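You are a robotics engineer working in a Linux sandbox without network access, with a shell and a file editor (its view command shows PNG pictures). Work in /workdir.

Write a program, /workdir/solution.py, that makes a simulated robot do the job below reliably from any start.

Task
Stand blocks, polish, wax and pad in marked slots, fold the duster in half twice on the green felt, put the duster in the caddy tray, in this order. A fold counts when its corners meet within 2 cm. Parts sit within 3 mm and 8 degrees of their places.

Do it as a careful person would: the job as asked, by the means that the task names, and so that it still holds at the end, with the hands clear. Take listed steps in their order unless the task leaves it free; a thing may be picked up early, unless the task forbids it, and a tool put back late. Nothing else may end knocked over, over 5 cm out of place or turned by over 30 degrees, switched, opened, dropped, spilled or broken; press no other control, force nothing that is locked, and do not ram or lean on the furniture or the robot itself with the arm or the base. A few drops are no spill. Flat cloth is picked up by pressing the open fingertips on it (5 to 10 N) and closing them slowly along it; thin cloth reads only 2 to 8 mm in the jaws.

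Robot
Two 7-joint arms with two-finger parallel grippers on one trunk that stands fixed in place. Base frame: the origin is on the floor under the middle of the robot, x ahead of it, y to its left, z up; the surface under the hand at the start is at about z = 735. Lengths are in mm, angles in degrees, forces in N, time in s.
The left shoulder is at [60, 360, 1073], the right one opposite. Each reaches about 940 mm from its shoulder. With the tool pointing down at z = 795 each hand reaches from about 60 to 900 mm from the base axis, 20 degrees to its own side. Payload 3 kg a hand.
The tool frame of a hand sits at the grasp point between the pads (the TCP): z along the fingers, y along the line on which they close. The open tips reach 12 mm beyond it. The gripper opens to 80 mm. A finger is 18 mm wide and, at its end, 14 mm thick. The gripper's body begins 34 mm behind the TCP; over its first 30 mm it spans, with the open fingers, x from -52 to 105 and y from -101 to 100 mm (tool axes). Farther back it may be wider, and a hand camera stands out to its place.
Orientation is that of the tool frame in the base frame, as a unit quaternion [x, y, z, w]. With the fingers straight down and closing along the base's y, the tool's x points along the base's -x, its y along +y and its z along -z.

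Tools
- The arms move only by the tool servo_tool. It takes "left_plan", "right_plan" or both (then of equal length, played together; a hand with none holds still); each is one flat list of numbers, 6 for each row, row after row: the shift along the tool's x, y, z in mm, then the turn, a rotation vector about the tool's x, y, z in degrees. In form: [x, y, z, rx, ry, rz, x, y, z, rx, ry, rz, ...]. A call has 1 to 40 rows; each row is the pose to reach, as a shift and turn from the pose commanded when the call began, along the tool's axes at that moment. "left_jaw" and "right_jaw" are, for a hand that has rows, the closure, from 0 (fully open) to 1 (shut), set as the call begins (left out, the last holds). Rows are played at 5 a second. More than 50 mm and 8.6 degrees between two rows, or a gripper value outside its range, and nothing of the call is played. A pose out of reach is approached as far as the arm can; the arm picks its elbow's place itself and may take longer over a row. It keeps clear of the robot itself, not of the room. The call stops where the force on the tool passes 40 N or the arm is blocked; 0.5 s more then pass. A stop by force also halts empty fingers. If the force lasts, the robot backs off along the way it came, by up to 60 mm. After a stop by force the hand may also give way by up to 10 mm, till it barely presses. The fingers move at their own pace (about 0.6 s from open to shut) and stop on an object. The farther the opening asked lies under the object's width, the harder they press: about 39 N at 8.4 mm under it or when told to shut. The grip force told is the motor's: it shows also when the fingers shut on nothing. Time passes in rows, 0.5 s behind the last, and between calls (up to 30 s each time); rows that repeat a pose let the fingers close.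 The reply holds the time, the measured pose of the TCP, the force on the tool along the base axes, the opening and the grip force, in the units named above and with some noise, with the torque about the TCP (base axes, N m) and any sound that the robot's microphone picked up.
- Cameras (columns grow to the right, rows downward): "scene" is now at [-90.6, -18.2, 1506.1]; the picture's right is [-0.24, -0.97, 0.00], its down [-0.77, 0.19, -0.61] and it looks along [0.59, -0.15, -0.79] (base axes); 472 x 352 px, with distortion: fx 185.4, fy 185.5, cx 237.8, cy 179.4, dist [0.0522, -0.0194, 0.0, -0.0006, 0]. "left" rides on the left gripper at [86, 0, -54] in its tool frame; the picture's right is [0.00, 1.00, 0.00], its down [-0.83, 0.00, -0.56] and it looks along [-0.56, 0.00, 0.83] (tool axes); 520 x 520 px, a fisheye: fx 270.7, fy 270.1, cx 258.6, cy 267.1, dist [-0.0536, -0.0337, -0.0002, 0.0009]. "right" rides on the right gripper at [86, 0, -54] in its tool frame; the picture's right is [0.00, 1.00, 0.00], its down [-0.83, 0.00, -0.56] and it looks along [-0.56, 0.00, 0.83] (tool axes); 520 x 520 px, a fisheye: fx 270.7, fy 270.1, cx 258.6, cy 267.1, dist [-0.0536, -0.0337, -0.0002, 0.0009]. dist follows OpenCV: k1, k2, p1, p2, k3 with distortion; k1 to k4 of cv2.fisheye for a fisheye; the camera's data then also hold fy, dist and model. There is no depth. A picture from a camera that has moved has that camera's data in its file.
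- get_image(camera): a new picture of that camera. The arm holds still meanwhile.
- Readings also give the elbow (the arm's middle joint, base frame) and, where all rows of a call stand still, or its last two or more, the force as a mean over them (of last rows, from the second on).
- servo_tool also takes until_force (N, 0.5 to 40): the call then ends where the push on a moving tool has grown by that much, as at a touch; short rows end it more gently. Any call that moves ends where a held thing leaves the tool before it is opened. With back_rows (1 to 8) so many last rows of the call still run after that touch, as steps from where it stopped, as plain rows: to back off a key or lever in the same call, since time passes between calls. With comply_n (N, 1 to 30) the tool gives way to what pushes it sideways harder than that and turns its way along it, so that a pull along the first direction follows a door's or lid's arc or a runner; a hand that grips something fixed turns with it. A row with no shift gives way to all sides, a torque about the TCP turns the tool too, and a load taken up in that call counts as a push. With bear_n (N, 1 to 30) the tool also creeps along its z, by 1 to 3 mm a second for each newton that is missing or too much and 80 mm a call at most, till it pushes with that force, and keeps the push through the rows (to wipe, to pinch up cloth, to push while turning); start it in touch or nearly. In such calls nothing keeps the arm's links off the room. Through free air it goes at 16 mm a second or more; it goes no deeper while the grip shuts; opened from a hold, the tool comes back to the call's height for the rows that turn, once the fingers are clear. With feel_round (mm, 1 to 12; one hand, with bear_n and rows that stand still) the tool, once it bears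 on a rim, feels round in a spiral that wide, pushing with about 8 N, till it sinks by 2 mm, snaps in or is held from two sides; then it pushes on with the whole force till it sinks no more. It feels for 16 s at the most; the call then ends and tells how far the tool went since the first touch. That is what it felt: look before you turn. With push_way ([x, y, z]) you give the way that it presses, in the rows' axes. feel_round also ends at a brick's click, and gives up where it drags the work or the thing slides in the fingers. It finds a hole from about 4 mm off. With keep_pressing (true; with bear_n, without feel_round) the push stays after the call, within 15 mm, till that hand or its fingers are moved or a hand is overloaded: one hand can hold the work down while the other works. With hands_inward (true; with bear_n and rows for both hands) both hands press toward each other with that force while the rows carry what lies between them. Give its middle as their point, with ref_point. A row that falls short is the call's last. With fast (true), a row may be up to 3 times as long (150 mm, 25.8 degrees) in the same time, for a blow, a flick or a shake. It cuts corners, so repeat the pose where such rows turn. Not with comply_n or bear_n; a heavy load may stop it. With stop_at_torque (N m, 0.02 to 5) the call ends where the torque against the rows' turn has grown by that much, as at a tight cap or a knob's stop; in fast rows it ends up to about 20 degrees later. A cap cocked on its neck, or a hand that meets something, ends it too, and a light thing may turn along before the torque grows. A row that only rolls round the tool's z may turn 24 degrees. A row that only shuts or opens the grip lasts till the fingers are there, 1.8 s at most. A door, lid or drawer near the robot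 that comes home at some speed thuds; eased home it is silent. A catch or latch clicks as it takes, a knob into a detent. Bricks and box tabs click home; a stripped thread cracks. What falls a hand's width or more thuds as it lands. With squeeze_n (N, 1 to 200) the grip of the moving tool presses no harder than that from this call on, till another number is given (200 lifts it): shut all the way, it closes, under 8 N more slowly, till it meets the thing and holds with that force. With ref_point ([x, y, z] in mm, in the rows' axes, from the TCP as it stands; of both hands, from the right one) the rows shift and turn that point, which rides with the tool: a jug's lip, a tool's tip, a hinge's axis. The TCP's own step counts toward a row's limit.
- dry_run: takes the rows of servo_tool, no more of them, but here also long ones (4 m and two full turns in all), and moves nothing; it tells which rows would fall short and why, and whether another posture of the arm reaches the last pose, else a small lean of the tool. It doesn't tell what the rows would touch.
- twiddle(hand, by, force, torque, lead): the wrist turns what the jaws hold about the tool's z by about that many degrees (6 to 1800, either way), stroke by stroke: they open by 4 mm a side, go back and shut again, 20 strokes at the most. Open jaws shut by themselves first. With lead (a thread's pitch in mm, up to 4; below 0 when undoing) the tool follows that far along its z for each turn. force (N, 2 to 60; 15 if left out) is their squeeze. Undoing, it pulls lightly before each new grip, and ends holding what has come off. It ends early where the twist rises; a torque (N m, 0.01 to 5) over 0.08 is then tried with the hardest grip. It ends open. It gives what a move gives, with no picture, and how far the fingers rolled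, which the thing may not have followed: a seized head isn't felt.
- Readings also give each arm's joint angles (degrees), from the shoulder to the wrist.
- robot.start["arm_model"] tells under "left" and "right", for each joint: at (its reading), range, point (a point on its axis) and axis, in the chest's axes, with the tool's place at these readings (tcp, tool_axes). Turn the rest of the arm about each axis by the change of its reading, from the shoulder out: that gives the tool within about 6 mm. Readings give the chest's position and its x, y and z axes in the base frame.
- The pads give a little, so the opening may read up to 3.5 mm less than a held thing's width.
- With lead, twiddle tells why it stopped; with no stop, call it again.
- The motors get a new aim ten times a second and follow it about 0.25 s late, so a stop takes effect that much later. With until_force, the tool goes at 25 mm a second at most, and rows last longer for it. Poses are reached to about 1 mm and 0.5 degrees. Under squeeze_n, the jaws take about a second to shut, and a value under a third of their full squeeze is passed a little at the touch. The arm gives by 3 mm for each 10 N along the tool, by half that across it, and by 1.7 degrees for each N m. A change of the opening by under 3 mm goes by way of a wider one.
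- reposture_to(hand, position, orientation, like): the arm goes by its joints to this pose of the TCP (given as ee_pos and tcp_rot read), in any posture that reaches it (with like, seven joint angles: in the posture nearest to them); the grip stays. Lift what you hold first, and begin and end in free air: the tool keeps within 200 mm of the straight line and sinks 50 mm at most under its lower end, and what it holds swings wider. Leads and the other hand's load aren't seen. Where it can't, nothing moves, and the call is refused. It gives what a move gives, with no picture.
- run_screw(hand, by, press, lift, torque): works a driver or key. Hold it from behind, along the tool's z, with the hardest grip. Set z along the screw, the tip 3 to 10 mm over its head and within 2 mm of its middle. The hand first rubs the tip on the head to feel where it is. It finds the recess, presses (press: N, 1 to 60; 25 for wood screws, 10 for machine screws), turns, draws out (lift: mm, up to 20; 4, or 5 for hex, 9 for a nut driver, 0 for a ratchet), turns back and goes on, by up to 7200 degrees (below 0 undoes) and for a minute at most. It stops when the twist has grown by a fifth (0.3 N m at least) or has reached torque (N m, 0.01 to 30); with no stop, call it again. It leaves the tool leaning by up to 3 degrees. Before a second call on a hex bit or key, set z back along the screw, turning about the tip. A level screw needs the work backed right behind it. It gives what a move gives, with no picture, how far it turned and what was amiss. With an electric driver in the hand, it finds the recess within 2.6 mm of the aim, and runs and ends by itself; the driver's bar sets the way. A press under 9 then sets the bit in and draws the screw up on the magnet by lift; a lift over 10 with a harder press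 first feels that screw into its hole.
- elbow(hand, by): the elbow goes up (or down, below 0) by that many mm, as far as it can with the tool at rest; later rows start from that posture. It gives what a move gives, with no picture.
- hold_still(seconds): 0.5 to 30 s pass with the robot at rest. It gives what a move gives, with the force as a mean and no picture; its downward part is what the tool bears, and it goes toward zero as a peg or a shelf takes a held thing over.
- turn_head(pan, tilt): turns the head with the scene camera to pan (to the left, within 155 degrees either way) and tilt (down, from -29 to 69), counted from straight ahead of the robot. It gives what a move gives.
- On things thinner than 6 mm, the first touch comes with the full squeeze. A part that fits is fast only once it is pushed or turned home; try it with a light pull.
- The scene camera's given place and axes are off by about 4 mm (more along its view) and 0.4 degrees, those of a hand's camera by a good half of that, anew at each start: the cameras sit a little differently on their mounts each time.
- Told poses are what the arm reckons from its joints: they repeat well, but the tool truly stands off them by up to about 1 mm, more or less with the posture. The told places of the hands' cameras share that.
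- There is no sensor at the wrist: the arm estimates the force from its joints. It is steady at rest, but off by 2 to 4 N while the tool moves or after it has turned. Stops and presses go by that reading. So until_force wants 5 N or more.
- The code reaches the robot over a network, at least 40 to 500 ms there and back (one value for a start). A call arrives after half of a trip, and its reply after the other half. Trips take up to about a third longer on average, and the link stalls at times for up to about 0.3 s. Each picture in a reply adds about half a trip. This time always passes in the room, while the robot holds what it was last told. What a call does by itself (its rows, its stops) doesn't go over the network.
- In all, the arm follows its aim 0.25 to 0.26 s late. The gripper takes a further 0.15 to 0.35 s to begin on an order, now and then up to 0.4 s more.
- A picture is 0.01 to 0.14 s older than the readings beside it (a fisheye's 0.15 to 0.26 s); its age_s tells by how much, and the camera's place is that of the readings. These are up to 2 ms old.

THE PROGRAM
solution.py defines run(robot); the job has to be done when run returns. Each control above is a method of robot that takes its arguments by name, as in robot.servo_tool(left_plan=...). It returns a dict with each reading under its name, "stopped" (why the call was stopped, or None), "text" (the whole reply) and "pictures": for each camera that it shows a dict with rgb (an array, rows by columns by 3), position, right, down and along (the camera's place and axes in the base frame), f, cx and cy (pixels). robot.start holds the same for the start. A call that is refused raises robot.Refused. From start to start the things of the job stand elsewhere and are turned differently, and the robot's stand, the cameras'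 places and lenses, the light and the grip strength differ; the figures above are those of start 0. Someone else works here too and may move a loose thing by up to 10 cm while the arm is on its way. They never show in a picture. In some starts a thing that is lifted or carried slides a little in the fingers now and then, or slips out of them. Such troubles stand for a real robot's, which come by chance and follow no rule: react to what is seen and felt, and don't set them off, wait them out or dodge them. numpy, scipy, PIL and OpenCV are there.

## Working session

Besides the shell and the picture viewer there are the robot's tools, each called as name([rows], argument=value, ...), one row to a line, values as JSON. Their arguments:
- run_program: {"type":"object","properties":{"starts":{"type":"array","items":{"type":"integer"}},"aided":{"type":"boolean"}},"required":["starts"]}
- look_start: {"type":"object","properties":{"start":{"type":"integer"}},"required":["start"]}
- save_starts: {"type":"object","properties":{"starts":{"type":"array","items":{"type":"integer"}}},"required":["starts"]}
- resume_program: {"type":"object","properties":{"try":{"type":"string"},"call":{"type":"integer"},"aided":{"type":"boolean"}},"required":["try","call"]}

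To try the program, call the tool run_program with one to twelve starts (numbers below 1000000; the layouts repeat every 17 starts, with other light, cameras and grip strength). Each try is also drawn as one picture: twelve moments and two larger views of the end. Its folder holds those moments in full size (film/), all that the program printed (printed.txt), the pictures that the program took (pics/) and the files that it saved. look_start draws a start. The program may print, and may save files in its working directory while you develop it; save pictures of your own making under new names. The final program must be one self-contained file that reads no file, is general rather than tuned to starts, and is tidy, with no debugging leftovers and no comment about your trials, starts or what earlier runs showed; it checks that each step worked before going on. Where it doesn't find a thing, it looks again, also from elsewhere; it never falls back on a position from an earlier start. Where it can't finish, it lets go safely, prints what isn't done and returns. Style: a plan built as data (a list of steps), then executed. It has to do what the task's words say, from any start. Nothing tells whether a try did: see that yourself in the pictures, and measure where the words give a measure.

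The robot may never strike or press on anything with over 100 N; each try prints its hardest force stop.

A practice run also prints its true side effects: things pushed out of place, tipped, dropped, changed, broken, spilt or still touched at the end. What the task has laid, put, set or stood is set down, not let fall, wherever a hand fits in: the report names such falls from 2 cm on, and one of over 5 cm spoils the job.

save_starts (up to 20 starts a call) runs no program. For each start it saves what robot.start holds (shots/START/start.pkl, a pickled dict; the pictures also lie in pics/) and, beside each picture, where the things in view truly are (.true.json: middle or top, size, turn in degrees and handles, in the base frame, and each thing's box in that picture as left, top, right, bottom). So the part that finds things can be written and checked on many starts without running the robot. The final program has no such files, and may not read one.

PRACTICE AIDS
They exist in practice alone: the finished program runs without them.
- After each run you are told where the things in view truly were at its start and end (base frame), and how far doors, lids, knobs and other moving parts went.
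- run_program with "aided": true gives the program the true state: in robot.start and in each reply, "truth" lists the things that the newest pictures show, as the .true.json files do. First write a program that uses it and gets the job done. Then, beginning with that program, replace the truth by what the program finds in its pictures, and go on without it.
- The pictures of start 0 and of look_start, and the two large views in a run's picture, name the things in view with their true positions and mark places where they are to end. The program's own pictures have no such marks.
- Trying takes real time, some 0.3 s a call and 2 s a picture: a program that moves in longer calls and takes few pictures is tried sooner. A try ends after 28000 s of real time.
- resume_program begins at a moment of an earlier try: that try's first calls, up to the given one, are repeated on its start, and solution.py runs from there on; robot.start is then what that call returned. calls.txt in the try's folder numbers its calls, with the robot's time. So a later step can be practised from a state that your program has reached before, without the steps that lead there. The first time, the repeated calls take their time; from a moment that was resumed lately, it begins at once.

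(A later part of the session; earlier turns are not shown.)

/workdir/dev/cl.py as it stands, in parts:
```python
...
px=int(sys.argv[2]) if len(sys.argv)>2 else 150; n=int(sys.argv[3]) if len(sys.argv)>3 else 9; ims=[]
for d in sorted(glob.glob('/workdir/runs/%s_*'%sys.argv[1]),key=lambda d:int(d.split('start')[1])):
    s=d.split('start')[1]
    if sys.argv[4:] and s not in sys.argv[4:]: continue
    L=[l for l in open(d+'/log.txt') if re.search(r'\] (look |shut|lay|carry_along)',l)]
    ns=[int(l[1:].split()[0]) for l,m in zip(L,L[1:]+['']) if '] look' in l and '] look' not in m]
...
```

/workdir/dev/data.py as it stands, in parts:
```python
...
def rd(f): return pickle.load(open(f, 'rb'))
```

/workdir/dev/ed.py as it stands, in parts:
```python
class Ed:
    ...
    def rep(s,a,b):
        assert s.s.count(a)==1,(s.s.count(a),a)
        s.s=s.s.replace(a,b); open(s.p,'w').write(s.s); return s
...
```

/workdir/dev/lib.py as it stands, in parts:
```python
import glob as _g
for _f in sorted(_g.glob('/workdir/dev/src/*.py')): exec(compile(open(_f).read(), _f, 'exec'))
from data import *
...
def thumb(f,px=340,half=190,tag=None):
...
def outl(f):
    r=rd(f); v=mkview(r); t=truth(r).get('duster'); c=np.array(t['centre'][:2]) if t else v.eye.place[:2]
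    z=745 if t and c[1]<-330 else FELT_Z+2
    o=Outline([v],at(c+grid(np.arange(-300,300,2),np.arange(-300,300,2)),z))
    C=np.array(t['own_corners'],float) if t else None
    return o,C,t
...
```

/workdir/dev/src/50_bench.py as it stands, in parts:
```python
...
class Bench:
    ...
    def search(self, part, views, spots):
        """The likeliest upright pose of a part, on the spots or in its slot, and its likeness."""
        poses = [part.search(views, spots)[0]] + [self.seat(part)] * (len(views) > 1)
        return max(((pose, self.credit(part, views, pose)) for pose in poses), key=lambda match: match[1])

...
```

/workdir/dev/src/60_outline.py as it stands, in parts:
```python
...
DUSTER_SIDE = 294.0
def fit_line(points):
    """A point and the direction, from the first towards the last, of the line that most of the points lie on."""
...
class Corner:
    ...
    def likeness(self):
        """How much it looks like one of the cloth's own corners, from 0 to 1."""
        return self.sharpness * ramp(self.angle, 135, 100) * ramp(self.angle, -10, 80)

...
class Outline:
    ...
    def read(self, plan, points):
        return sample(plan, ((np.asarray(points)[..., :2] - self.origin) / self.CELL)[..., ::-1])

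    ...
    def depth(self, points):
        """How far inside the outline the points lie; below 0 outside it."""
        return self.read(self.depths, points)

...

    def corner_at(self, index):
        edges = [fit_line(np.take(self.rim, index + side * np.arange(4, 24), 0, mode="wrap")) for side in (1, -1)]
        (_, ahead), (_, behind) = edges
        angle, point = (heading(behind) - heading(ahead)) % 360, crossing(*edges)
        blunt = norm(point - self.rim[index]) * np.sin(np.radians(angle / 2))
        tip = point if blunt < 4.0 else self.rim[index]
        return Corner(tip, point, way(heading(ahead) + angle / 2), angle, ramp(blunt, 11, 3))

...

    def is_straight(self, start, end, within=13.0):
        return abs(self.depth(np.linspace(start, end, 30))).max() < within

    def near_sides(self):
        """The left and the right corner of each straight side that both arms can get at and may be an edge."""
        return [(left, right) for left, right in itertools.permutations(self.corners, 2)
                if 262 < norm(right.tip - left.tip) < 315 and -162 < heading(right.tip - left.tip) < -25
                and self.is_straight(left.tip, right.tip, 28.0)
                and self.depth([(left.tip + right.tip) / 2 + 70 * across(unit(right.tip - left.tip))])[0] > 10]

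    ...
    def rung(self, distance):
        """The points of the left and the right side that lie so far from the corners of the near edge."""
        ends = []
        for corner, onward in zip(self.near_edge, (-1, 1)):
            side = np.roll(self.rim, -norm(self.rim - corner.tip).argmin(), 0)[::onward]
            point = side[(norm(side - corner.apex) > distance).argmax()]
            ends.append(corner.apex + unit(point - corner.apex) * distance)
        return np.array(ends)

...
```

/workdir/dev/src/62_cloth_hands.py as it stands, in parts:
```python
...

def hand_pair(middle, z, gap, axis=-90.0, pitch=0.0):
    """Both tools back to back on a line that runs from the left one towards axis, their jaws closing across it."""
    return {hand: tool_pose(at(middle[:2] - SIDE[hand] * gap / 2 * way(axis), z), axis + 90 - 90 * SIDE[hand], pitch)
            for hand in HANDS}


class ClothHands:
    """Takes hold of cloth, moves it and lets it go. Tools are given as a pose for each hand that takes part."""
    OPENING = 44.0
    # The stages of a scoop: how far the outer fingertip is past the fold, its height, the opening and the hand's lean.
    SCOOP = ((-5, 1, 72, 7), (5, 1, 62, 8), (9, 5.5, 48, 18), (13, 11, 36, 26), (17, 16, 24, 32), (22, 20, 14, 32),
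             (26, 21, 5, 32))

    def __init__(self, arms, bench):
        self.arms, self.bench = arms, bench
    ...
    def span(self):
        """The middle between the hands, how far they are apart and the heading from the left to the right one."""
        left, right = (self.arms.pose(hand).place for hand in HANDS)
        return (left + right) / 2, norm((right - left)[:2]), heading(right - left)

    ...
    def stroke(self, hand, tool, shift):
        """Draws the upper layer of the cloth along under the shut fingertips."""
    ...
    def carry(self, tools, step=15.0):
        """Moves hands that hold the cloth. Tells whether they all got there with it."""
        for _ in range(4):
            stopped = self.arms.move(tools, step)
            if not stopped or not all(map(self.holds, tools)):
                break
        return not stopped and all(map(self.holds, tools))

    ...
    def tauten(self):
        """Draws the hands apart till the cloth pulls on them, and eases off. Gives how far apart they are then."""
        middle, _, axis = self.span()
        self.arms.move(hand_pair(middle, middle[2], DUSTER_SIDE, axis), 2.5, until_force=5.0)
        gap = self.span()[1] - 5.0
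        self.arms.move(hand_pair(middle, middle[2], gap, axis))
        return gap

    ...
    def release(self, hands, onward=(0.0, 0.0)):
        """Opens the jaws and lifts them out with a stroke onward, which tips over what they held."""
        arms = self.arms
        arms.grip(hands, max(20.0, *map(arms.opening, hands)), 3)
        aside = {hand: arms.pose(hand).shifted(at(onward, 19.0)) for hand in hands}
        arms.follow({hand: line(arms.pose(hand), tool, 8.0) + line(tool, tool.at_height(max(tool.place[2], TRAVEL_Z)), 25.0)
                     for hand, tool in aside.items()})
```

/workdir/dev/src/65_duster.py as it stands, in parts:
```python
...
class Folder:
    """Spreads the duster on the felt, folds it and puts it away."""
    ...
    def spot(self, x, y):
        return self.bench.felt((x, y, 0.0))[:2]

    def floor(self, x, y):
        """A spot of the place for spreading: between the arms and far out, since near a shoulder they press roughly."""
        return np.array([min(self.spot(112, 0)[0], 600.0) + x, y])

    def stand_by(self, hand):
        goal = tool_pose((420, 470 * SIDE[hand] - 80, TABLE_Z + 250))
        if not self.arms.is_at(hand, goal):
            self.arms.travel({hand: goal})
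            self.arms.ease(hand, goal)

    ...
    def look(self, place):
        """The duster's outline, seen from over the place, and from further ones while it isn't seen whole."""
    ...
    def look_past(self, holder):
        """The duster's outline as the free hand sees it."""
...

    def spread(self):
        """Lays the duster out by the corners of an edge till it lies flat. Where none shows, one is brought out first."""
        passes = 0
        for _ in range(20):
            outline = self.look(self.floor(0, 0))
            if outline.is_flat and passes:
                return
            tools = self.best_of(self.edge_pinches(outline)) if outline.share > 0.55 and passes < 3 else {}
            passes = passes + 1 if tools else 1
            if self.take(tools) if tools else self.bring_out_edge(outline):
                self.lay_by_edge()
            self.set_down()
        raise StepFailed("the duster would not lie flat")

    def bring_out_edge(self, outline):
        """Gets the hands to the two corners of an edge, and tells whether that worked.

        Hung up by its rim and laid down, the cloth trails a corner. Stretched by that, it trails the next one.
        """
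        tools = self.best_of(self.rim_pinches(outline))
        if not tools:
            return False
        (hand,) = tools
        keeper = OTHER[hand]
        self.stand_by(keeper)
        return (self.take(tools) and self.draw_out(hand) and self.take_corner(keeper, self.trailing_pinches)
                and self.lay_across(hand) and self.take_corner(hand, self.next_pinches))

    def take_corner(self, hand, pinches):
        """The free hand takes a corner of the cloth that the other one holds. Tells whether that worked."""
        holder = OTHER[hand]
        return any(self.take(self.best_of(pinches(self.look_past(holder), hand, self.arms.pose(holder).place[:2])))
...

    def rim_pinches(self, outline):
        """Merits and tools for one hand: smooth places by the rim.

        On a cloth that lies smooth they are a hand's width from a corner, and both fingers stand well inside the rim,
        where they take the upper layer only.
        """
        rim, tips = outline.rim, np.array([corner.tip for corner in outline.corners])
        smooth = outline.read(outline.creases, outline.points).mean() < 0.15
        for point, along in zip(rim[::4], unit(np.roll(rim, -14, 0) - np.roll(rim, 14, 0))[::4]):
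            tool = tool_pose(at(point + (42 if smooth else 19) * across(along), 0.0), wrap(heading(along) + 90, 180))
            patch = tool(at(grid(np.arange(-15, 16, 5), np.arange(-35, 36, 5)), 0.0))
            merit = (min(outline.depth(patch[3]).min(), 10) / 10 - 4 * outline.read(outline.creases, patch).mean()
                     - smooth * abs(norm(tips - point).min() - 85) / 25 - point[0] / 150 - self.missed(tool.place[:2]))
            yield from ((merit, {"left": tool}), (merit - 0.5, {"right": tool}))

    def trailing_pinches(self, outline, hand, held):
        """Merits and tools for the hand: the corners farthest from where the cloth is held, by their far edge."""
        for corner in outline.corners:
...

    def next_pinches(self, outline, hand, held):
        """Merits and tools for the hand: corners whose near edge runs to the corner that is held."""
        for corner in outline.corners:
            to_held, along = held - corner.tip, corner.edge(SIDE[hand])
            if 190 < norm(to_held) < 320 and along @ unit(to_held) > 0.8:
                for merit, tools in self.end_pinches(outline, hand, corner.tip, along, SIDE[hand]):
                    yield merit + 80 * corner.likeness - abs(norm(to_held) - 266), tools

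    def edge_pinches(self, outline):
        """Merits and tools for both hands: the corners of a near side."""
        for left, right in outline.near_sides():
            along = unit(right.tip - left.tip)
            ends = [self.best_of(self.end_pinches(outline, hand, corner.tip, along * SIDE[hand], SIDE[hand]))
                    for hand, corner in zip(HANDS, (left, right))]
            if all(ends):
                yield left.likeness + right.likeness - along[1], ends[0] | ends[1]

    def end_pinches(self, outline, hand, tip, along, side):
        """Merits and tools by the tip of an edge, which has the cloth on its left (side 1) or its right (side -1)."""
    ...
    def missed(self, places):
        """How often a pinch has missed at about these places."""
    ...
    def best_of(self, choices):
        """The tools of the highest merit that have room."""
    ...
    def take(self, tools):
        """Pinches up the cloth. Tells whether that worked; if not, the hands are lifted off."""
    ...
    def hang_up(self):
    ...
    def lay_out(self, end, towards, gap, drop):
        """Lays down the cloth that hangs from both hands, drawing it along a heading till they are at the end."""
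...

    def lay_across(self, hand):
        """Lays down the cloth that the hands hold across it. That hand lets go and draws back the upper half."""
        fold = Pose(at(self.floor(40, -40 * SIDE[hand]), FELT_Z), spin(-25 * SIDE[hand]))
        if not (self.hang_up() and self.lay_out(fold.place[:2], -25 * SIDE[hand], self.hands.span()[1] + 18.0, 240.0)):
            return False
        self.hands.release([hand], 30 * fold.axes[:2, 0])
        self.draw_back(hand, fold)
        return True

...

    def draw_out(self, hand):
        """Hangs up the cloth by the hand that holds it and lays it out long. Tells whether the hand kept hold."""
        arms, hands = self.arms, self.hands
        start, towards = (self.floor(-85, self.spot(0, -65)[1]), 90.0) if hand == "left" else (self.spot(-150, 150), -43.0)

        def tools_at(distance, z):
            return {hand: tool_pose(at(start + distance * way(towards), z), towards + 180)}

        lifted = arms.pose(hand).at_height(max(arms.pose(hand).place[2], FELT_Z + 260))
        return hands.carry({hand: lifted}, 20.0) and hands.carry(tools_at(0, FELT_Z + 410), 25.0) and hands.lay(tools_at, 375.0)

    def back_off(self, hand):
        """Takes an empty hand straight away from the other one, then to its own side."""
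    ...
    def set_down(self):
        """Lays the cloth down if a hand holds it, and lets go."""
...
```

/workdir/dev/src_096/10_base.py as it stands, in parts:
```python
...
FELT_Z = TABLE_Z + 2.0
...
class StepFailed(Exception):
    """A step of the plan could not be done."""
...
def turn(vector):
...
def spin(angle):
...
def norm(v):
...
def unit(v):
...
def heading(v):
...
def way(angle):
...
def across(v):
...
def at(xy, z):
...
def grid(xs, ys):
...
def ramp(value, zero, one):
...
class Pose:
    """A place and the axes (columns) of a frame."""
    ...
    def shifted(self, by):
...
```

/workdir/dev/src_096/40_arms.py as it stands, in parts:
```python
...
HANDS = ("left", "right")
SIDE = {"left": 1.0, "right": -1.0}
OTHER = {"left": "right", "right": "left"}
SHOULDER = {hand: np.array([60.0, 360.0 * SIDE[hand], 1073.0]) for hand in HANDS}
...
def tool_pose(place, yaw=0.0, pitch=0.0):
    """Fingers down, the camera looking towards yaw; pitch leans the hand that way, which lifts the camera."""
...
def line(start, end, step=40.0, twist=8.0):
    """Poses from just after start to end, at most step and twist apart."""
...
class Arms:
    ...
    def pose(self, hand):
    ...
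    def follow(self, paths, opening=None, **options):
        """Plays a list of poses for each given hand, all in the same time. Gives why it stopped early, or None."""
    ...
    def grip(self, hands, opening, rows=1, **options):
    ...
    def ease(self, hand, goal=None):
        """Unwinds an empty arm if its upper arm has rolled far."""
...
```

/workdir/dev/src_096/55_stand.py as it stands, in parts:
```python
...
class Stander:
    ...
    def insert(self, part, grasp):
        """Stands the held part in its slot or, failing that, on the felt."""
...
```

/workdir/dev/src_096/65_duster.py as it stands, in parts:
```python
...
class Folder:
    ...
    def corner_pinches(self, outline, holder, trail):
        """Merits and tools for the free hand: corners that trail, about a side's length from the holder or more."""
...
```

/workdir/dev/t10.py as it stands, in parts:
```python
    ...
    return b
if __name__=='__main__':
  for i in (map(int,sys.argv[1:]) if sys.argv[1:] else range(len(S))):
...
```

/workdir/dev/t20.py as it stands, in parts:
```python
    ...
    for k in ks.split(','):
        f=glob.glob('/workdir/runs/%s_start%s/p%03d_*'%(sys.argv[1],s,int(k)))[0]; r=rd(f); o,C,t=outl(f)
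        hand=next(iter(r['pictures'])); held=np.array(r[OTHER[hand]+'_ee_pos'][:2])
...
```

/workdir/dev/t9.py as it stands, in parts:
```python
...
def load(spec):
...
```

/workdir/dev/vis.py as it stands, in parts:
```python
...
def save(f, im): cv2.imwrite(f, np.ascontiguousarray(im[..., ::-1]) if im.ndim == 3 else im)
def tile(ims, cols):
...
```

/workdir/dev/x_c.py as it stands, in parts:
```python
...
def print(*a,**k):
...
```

View /tmp/m.png

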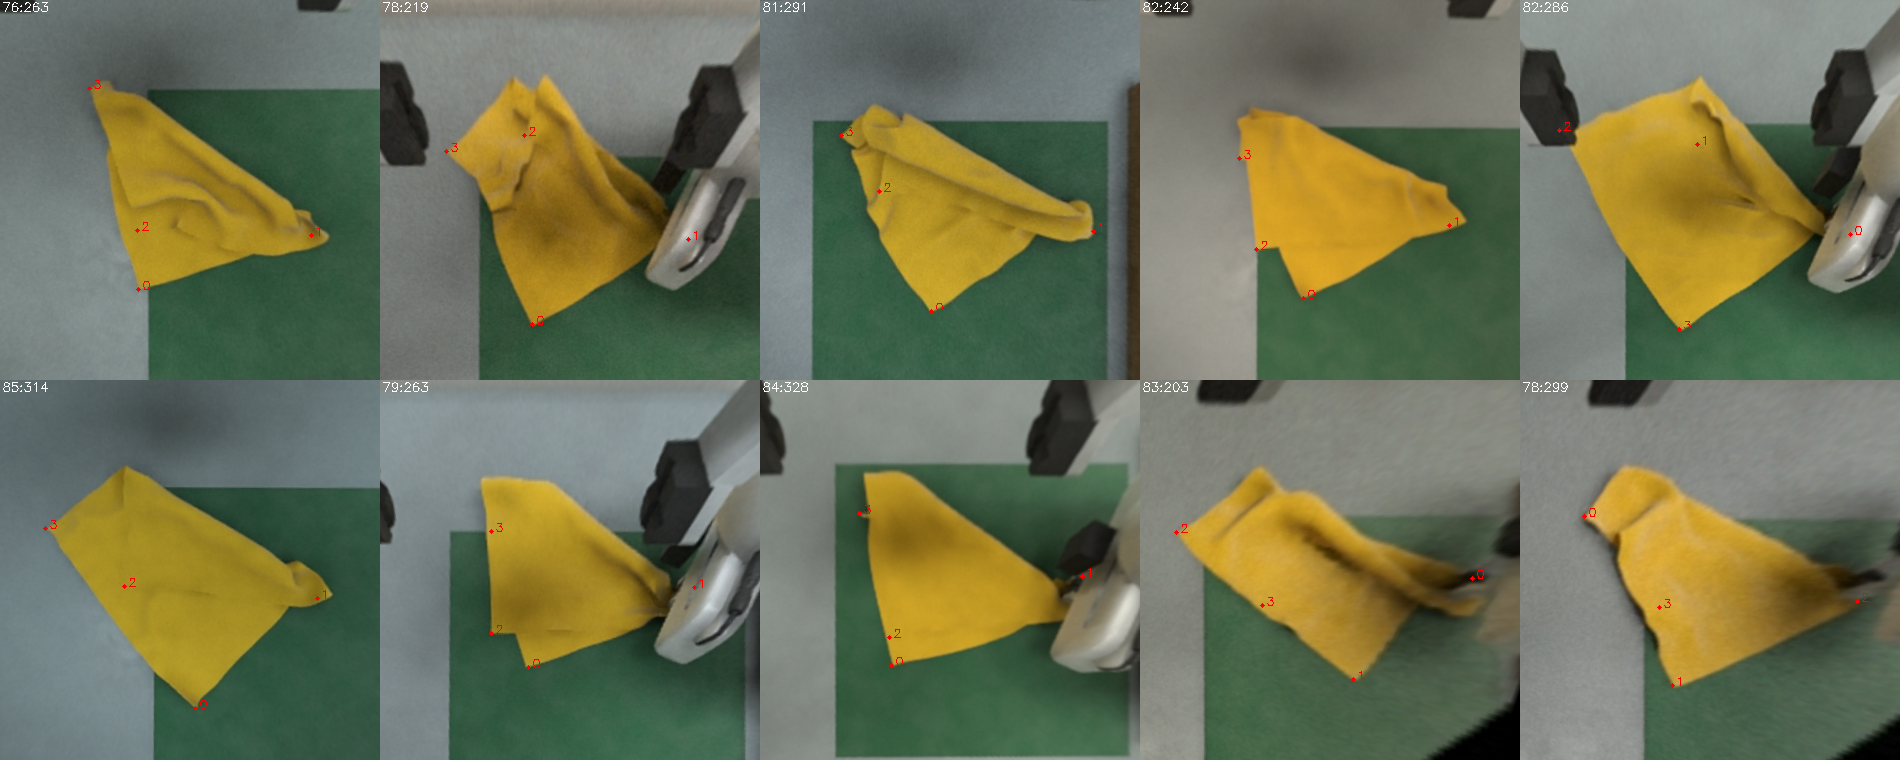

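```bash
cd /workdir/dev; cat ed.py; cp -r src src_097; python3 - <<'E'
import re
p='src/65_duster.py'; s=open(p).read()
def cut(a,b,new):
    global s
    i=s.index(a); j=s.index(b,i); s=s[:i]+new+s[j:]
cut('    def spread(self):','    def rim_pinches',
'''    def spread(self):
        """Brings out a corner of the duster, by that an edge, and lays it out by the edge till it lies flat."""
        passes, squared = 0, False
        for _ in range(24):
            outline = self.look(self.floor(0, 0))
            if squared and outline.is_flat:
                return
            edge, corner = (self.best_of(pinches(outline)) if passes < 5 or outline.is_flat else {}
                            for pinches in (self.edge_pinches, self.corner_pinches))
            passes, squared = passes + 1 if edge or corner else 0, False
            if not (edge or corner):
                self.bring_out_corner(outline)
            elif self.take(edge or corner):
                squared = self.lay_by_edge() if edge else self.lay_by_corner(next(iter(corner))) and False
            self.set_down()
        raise StepFailed("the duster would not lie flat")

    def bring_out_corner(self, outline):
        """Hung up by its rim and laid down, the cloth trails a corner. Stretched by that, it lays the next one open."""
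        tools = self.best_of(self.rim_pinches(outline))
        for hand in tools:
            self.stand_by(OTHER[hand])
            if self.take(tools) and self.draw_out(hand) and any(self.take_trailing(hand) for _ in range(2)):
                self.lay_across(SIDE[hand])

    def take_trailing(self, holder):
        """The free hand takes the corner that trails from the other one. Tells whether that worked."""
        held = self.arms.pose(holder).place[:2]
        return self.take(self.best_of(self.trailing_pinches(self.look_past(holder), OTHER[holder], held)))

''')
cut('    def next_pinches','    def edge_pinches',
'''    def corner_pinches(self, outline):
        """Merits and tools: the first hand at a corner, the other one as far along its edge as that lies bare."""
        for corner, hand in itertools.product(outline.corners, HANDS):
            side, edge = SIDE[hand], outline.edge_from(corner, SIDE[hand])
            if corner.likeness < 0.6 or len(edge) < 90:
                continue
            first = self.best_of(self.end_pinches(outline, hand, corner.tip, corner.edge(side), side))
            for point in edge[82:-7][:28:4] if first else ():
                along = unit(point - corner.tip)
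                tool = tool_pose(at(point + 31 * side * across(along), 0.0), heading(-along))
                if -162 < heading(side * along) < -18:
                    yield (2 * corner.likeness + norm(point - corner.tip) / 100 - 5 * outline.roughness(tool)
                           - self.missed(tool.place[:2]), first | {OTHER[hand]: tool})

''')
s=s.replace('''            patch = tool(at(grid(np.arange(-15, 16, 5), np.arange(-35, 36, 5)), 0.0))
            merit = (min(outline.depth(patch[3]).min(), 10) / 10 - 4 * outline.read(outline.creases, patch).mean()
''','''            merit = (min(*outline.depth(tool([(0, y, 0) for y in range(-35, 36, 5)])), 10) / 10 - 4 * outline.roughness(tool)
''')
cut('    def lay_across','    def draw_out',
'''    def lay_across(self, side):
        """Lays down the cloth that the hands hold across it, and draws its upper half back from the lower one."""
        hands, towards = self.hands, -20.0 * side
        fold = Pose(at(self.floor(70, -40 * side), FELT_Z), spin(towards))
        if self.hang_up() and self.lay_out(fold.place[:2], towards, hands.span()[1] + 18.0, 240.0):
            hands.release(HANDS, 30 * way(towards))
            self.back_off("right")
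            self.arms.ease("left")
            hands.stroke("left", fold @ tool_pose((-105, 25 * side, 0), -90), 135 * fold.axes[:, 0])

    def lay_by_corner(self, hand):
        """Lays the cloth down towards the robot, aslant, so that the edge under that hand's corner can be taken."""
        hands, towards = self.hands, -152.0 * SIDE[hand]
        middle, gap, axis = hands.span()
        end = (max(self.spot(-105, 0)[0], 430.0), 0.0) + SIDE[hand] * ((0.0, 20.0) + gap / 2 * way(towards + 90))
        stages = ((295, 320, 20, 20), (295, 282, 20, 15), (225, 233, 15, 10), (0, 55, 0, 12), (27, 18, 0, 5))
        if hands.carry(hand_pair(middle + 70 * at(way(axis + 90), 0.0), FELT_Z + 190, gap, axis)) and all(
                hands.carry(hand_pair(end - back * way(towards), FELT_Z + height, gap, towards + 90, lean), step)
                for back, height, lean, step in stages):
            hands.smooth_out(way(towards))

    def lay_by_edge(self):
        """Lays the cloth down taut and drags it on, which draws out what is tucked under it. Tells if that worked."""
        hands = self.hands
        if not self.hang_up():
            return False
        gap = hands.tauten()
        laid = self.lay_out(self.floor(75, 0), 0.0, gap, 270.0) and hands.carry(hand_pair(self.floor(125, 0), FELT_Z + 19, gap))
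        if laid:
            hands.release(HANDS, (30, 0))
        return laid

''')
s=s.replace('''            if all(ends):
                yield left.likeness''','''            if all(ends) and min(left.likeness, right.likeness) > 0.3:
                yield left.likeness''')
open(p,'w').write(s)

p='src/62_cloth_hands.py'; s=open(p).read()
cut('def hand_pair','class ClothHands',
'''def hand_pair(middle, z, gap, axis=-90.0, lean=0.0):
    """Both tools back to back on a line that runs from the left one towards axis, their jaws closing across it.

    They lean about that line, the fingers away from the robot.
    """
    line_frame = Pose(at(middle[:2], z), spin(axis) @ turn((lean, 0.0, 0.0)))
    return {hand: line_frame @ tool_pose((-SIDE[hand] * gap / 2, 0, 0), 90 - 90 * SIDE[hand]) for hand in HANDS}


''')
s+='''
    def smooth_out(self, onward):
        """Presses both hands down and opens them while they slide onward, which flattens what they pinched up."""
        arms = self.arms
        stopped = arms.grip(HANDS, None, 5, bear_n=5.0)
        for opening, distance in ((12.0, 0), (28.0, 20), (self.OPENING, 40)):
            paths = {hand: line(arms.pose(hand), arms.pose(hand).shifted(at(distance * onward, 0.0)), 5.0) for hand in HANDS}
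            stopped = stopped or arms.follow(paths, opening, bear_n=5.0)
        self.release(HANDS)
'''
open(p,'w').write(s)

p='src/60_outline.py'; s=open(p).read()
s=s.replace('''    def corner_at(self, index):''','''    def roughness(self, tool):
        """How creased the cloth is under the open fingers, from 0 to 1."""
        return self.read(self.creases, tool(at(grid(np.arange(-15, 16, 5), np.arange(-35, 36, 5)), 0.0))).mean()

    def corner_at(self, index):''')
s=s.replace('''    def is_straight(self''','''    def rim_from(self, corner, side):
        """The rim's points from the corner on, anticlockwise (side 1) or clockwise (side -1)."""
        return np.roll(self.rim, -norm(self.rim - corner.tip).argmin(), 0)[::int(side)]

    def edge_from(self, corner, side):
        """The rim's points from the corner on, up to its first bend."""
        rim = self.rim_from(corner, side)
        ways = unit(rim[10:] - rim[:-10])
        bends = ((ways[10:] * ways[:-10]).sum(1) < 0.965) | (ways[10:] @ corner.edge(side) < 0.94)
        return rim[:np.r_[bends[4:], True].argmax() + 20]

    def is_straight(self''')
s=s.replace('''            side = np.roll(self.rim, -norm(self.rim - corner.tip).argmin(), 0)[::onward]
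''','''            side = self.rim_from(corner, onward)
''')
open(p,'w').write(s)
E
cat > t21.py <<'E'
"""t21.py RUN.. : what would be picked at each look; stats against the truth"""
import sys,glob,re,pickle; sys.path.insert(0,'/workdir/dev')
from lib import *
from multiprocessing import Pool
class H:
    def has_room(s,h,t): return norm((t.place-SHOULDER[h])[:2])>300
def looks(run):
    for d in sorted(glob.glob('/workdir/runs/%s_*'%run)):
        L=[l for l in open(d+'/log.txt') if re.search(r'\] (look |shut|lay|carry_along|>> Done: spread)',l)]
        for l,m in zip(L,L[1:]+['']):
            if 'Done' in l: break
            if '] look' in l and '] look' not in m: yield glob.glob(d+'/p%03d_*'%int(l[1:].split()[0]))[0]
def one(f):
    r=rd(f)
    if min(r['left_width'],r['right_width'])<15: return None
    o,C,t=outl(f)
    if not o.is_whole: return None
    F=Folder.__new__(Folder); F.misses=[]; F.hands=H()
    e=F.best_of(F.edge_pinches(o)); c=F.best_of(F.corner_pinches(o))
    def cn(t):
        k=min(o.corners,key=lambda k:norm(k.tip-t.place[:2])); d=norm(C[:,:2]-k.tip); return int(d.argmin()),int(d.min()),int(k.angle),round(float(k.sharpness),1),round(float(o.roughness(t)),2)
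    tag=f.split('/')[-2].replace('start','')+':'+f.split('/')[-1][1:4]
    im=thumb(f,236,235,tag); cc=np.array(t['centre'][:2])
    for T,col in ((c,(0,0,255)),(e,(255,0,255))):
      for tool in T.values():
        for sg in (-1,1):
            q=tool([(x,sg*y,0) for x,y in ((-9,22),(9,22),(9,36),(-9,36))])[:,:2]
            cv2.polylines(im,[((235-(q-cc))/470*235)[:,::-1].round().astype(np.int32)],True,col)
    return dict(tag=tag,share=o.share,flat=o.is_flat,e=[cn(t) for t in e.values()],c=[cn(t) for t in c.values()][:1],gap=[int(norm(np.subtract(*[t.place for t in T.values()]))) if T else 0 for T in (e,c)],im=im)
if __name__=='__main__':
    R=[r for r in Pool(6).map(one,[f for a in sys.argv[1:] for f in looks(a)]) if r]; pickle.dump(R,open('/tmp/R.pkl','wb'))
    print(len(R))
    E=[r for r in R if r['e']]; good=lambda r:max(k[1] for k in r['e'])<16 and (r['e'][0][0]-r['e'][1][0])%2
    print('edge',len(E),'good',sum(map(good,E)))
    for r in E: print('G' if good(r) else 'B',r['tag'],'%.2f'%r['share'],r['gap'][0],*[k[1:] for k in r['e']]) if not r['flat'] else 0
    K=[r for r in R if r['c']]; print('corner',len(K),'good',sum(r['c'][0][1]<16 for r in K))
    for r in K:
        if r['c'][0][1]>=16: print('B',r['tag'],'%.2f'%r['share'],r['gap'][1],r['c'])
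E
nproc; python3 t21.py 096 097
```

```text
class Ed:
    def __init__(s,p): s.p='/workdir/dev/'+p; s.s=open(s.p).read()
    def rep(s,a,b):
        assert s.s.count(a)==1,(s.s.count(a),a)
        s.s=s.s.replace(a,b); open(s.p,'w').write(s.s); return s
    def cut(s,a,b,new):
        i=s.s.index(a); j=s.s.index(b,i) if b else len(s.s)
        s.s=s.s[:i]+new+s.s[j:]; open(s.p,'w').write(s.s); return s
2
108
edge 30 good 21
B 096_75:260 0.35 230 (121, 91, 1.0, 0.02) (14, 39, 0.6, 0.2)
G 096_75:305 0.57 212 (2, 89, 1.0, 0.0) (7, 64, 0.6, 0.22)
G 096_75:437 0.68 222 (7, 100, 0.9, 0.15) (3, 86, 0.6, 0.01)
B 096_77:418 0.76 227 (28, 91, 1.0, 0.0) (6, 75, 1.0, 0.08)
G 096_78:299 0.71 207 (9, 104, 1.0, 0.14) (5, 73, 0.9, 0.09)
B 096_78:323 0.76 213 (28, 89, 1.0, 0.09) (9, 92, 1.0, 0.0)
G 096_78:346 0.76 232 (3, 67, 1.0, 0.1) (1, 94, 1.0, 0.0)
G 096_78:415 0.89 240 (14, 114, 0.8, 0.03) (0, 90, 1.0, 0.0)
B 096_79:310 0.73 209 (28, 89, 1.0, 0.0) (27, 66, 0.9, 0.33)
G 096_80:262 0.57 235 (3, 87, 1.0, 0.03) (1, 87, 1.0, 0.01)
G 096_80:308 0.51 236 (2, 85, 1.0, 0.0) (2, 89, 1.0, 0.0)
B 096_80:379 0.79 229 (28, 85, 1.0, 0.03) (20, 46, 0.8, 0.36)
G 096_81:303 0.44 223 (0, 91, 1.0, 0.01) (14, 48, 0.6, 0.2)
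B 096_81:467 0.58 221 (13, 100, 0.4, 0.01) (16, 65, 1.0, 0.16)
B 096_82:374 0.70 222 (32, 118, 0.8, 0.12) (2, 92, 1.0, 0.0)
G 096_82:397 0.79 226 (1, 94, 0.9, 0.0) (2, 93, 0.9, 0.02)
G 096_84:351 0.80 245 (0, 88, 1.0, 0.0) (3, 85, 1.0, 0.0)
B 097_78:241 0.47 242 (56, 144, 1.0, 0.14) (1, 87, 1.0, 0.0)
B 097_79:302 0.35 202 (5, 55, 0.8, 0.06) (3, 52, 0.5, 0.15)
G 097_85:314 0.58 232 (6, 99, 1.0, 0.0) (4, 93, 1.0, 0.01)
corner 52 good 38
B 096_75:260 0.35 141 [(3, 121, 91, 1.0, 0.02)]
B 096_76:241 0.65 180 [(1, 55, 89, 1.0, 0.03)]
B 096_77:418 0.76 139 [(0, 28, 91, 1.0, 0.0)]
B 096_78:276 0.58 146 [(1, 50, 97, 1.0, 0.08)]
B 096_78:323 0.76 185 [(3, 28, 89, 1.0, 0.09)]
B 096_79:266 0.64 183 [(1, 49, 101, 1.0, 0.04)]
B 096_79:332 0.73 188 [(2, 19, 79, 0.9, 0.03)]
B 096_79:389 0.84 187 [(3, 27, 90, 1.0, 0.09)]
B 096_80:285 0.47 182 [(0, 89, 105, 0.9, 0.0)]
B 096_80:379 0.79 175 [(0, 28, 85, 1.0, 0.04)]
B 096_80:412 0.65 190 [(2, 42, 99, 1.0, 0.09)]
B 096_82:310 0.80 139 [(2, 31, 89, 1.0, 0.01)]
B 096_84:290 0.47 176 [(1, 40, 124, 1.0, 0.03)]
B 097_84:377 0.59 186 [(2, 42, 96, 1.0, 0.16)]
```

```bash
cd /workdir/dev; python3 - <<'E'
import pickle; from vis import *
R=pickle.load(open('/tmp/R.pkl','rb'))
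S=[r for r in R if r['share']>.33 and not r['flat']]
a=[r for r in S if r['tag'].startswith('097')]; b=[r for r in S if r['tag'].startswith('096')]
print(len(a),len(b))
save('/tmp/m.png',tile([r['im'] for r in (a+b)[:48]],8))
E
```

```text
8 59
```

View /tmp/m.png

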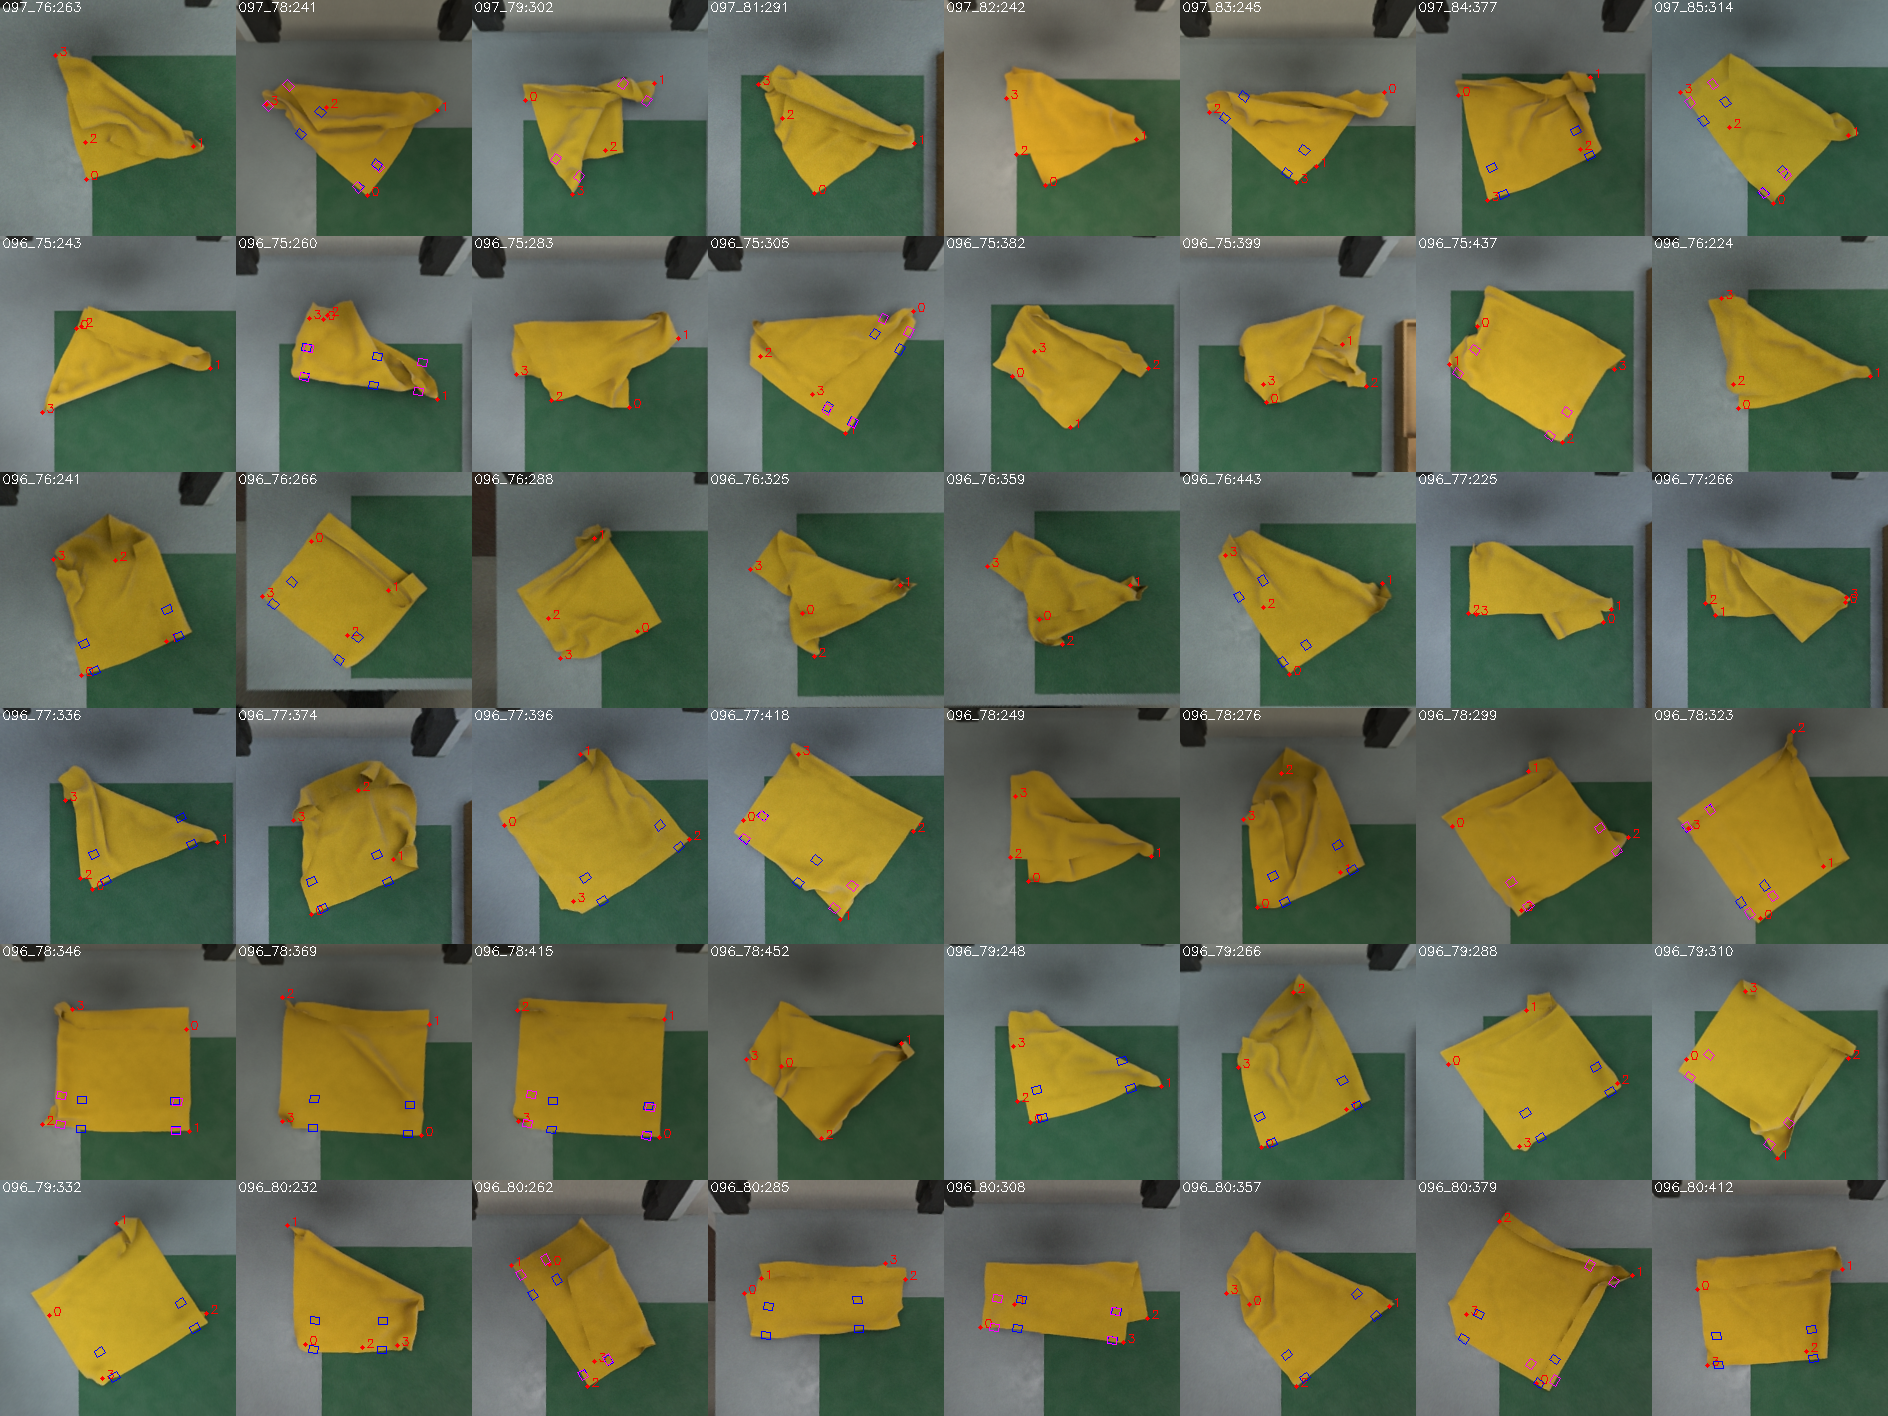

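```bash
cd /workdir/dev; cat > t22.py <<'E'
from t21 import *
def feats(f):
    r=rd(f)
    if min(r['left_width'],r['right_width'])<15: return []
    o,C,t=outl(f)
    if not o.is_whole or o.share<.3: return []
    out=[]; tag=f.split('/')[-2].replace('start','')+':'+f.split('/')[-1][1:4]
    g=ndimage.gaussian_gradient_magnitude(o.shade,0.8)/2
    for k in o.corners:
        if not(70<k.angle<110 and k.sharpness>.6): continue
        d=norm(C[:,:2]-k.tip).min(); fr=Pose(at(k.tip,0.),spin(heading(k.inward)-45))
        def patch(a,b,c=8): return fr(at(grid(np.arange(c,a,3),np.arange(c,b,3)),0.)).reshape(-1,3)
        F=[abs(k.angle-90),k.sharpness]
        for P in (patch(45,45),patch(80,80),np.r_[patch(150,60),patch(60,150)]):
            P=P[o.depth(P)>6]; c=o.read(o.creases,P); s=o.read(o.shade,P)
            F+=[c.mean(),np.percentile(o.read(g,P),95)*100,s.std()]
        dev=[]
        for side in (1,-1):
            e=o.rim_from(k,side)[5:45]; m,a=fit_line(e); dev.append(abs((e-m)@across(a)).max())
            n=side*across(a); dev.append(abs(np.mean(o.read(o.shade,e+5*n)-o.read(o.shade,e+20*n))))
        F+=[max(dev[::2]),max(dev[1::2]),(k.tip-o.points.mean(0))[0]]
        out.append((tag,d,F))
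    return out
if __name__=='__main__':
    R=sum(Pool(2).map(feats,[f for a in sys.argv[1:] for f in looks(a)]),[]); pickle.dump(R,open('/tmp/R2.pkl','wb'))
    d=np.array([r[1] for r in R]); X=np.array([r[2] for r in R]); T=d<10; B=d>18
    print(T.sum(),B.sum())
    for i,n in enumerate('ang sharp c45 g45 s45 c80 g80 s80 cL gL sL dev edgeshade x'.split()):
        print(n,'auc %.2f'%(X[T,i][:,None]<X[B,i]).mean(),np.percentile(X[T,i],[10,50,75,90]).round(3).tolist(),np.percentile(X[B,i],[10,25,50,90]).round(3).tolist())
E
python3 t22.py 082 095 096 097
```

```text
265 283
ang auc 0.69 [0.504, 3.43, 7.09, 13.035] [1.285, 3.78, 7.763, 16.642]
sharp auc 0.25 [0.831, 1.0, 1.0, 1.0] [0.748, 0.881, 1.0, 1.0]
c45 auc 0.79 [0.0, 0.009, 0.035, 0.127] [0.014, 0.03, 0.068, 0.301]
g45 auc 0.78 [0.327, 0.542, 0.867, 1.648] [0.595, 0.731, 1.135, 3.617]
s45 auc 0.76 [0.009, 0.019, 0.029, 0.048] [0.018, 0.023, 0.033, 0.086]
c80 auc 0.76 [0.001, 0.009, 0.037, 0.102] [0.01, 0.021, 0.044, 0.178]
g80 auc 0.76 [0.352, 0.545, 0.908, 1.517] [0.574, 0.713, 1.0, 2.825]
s80 auc 0.78 [0.014, 0.024, 0.036, 0.052] [0.024, 0.032, 0.044, 0.088]
cL auc 0.73 [0.001, 0.012, 0.041, 0.09] [0.012, 0.022, 0.04, 0.154]
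gL auc 0.74 [0.36, 0.572, 1.015, 1.577] [0.594, 0.718, 0.949, 2.608]
sL auc 0.79 [0.018, 0.033, 0.046, 0.062] [0.033, 0.042, 0.056, 0.094]
dev auc 0.60 [0.676, 2.025, 5.726, 13.627] [0.98, 1.528, 3.658, 13.433]
edgeshade auc 0.61 [0.007, 0.019, 0.034, 0.055] [0.009, 0.015, 0.025, 0.092]
x auc 0.91 [-167.8, -115.548, -46.217, 0.186] [-68.194, 24.051, 118.783, 159.167]
```

```bash
cd /workdir/dev; python3 - <<'E'
from ed import Ed
e=Ed('src/60_outline.py')
e.cut('    def edge_from','    def is_straight','''    def edge_from(self, corner, side):
        """The rim's points from the corner on, as far as it runs straight."""
        rim = self.rim_from(corner, side)[:150]
        bows = np.triu(abs((rim - corner.tip) @ across(unit(rim - corner.tip)).T)).max(0)
        return rim[:np.r_[bows > 8.0, True].argmax()][:-4]

''')
e.rep('if 262 < norm(right.tip - left.tip) < 315 and','if 270 < norm(right.tip - left.tip) < 315 and')
e.rep('''        return self.sharpness * ramp(self.angle, 135, 100) * ramp(self.angle, -10, 80)''','''        return self.sharpness * ramp(abs(self.angle - 90), 40, 6)''')
e=Ed('src/65_duster.py')
e.cut('    def corner_pinches','    def edge_pinches','''    def corner_pinches(self, outline):
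        """Merits and tools: the first hand at a corner, the other one along its edge, short of any flap."""
        for corner, (hand, side) in itertools.product(outline.corners, SIDE.items()):
            edge = outline.edge_from(corner, side)
            first = self.best_of(self.end_pinches(outline, hand, corner.tip, corner.edge(side), side))
            if not first or corner.likeness < 0.45 or len(edge) < 80:
                continue
            bare = np.clip(2 * norm(edge[-1] - corner.tip) - DUSTER_SIDE - 20, 155, 255)
            merit = 2 * corner.likeness - 10 * outline.roughness(first[hand]) - corner.tip[0] / 200 + bare / 100
            for point in edge[76:-3:4]:
                along = unit(point - corner.tip)
                tool = tool_pose(at(point + 31 * side * across(along), 0.0), heading(-along))
                cost = abs(norm(point - corner.tip) - bare) / 60 + 4 * outline.roughness(tool) + self.missed(tool.place[:2])
                if -162 < heading(side * along) < -18:
                    yield merit - cost, first | {OTHER[hand]: tool}

''')
e.rep("min(left.likeness, right.likeness) > 0.3","min(left.likeness, right.likeness) > 0.2")
e.cut('    def spread','    def bring_out_corner','''    def spread(self):
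        """Brings out a corner of the duster, by that an edge, and lays it out by the edge till it lies flat."""
        passes, squared = 0, False
        for _ in range(24):
            outline = self.look(self.floor(0, 0))
            if squared and outline.is_flat:
                return
            tools = self.best_of(self.edge_pinches(outline)) or self.best_of(self.corner_pinches(outline))
            promising = tools and passes < (7 if outline.share > 0.7 else 3 if outline.share > 0.33 else 0)
            passes, squared = passes + 1 if promising else 0, False
            if not promising:
                self.bring_out_corner(outline)
            elif self.take(tools):
                if self.hands.span()[1] > 205:
                    squared = self.lay_by_edge()
                else:
                    self.lay_by_corner(next(iter(tools)))
            self.set_down()
        raise StepFailed("the duster would not lie flat")

''')
E
grep -n "def unit" -A3 src/10_base.py; python3 t21.py 096 097 | grep -v "^[GB] "; python3 - <<'E'
import pickle; from vis import *
R=pickle.load(open('/tmp/R.pkl','rb'))
S=[r for r in R if r['share']>.33 and not r['flat']]
a=[r for r in S if r['tag'].startswith('097')]; b=[r for r in S if r['tag'].startswith('096')]
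save('/tmp/m.png',tile([r['im'] for r in (a+b)[:48]],8))
E
```

```text
44:def unit(v):
45-    v = np.asarray(v, float)
46-    return v / (norm(v)[..., None] + 1e-9)
47-
108
edge 25 good 20
corner 63 good 53
```

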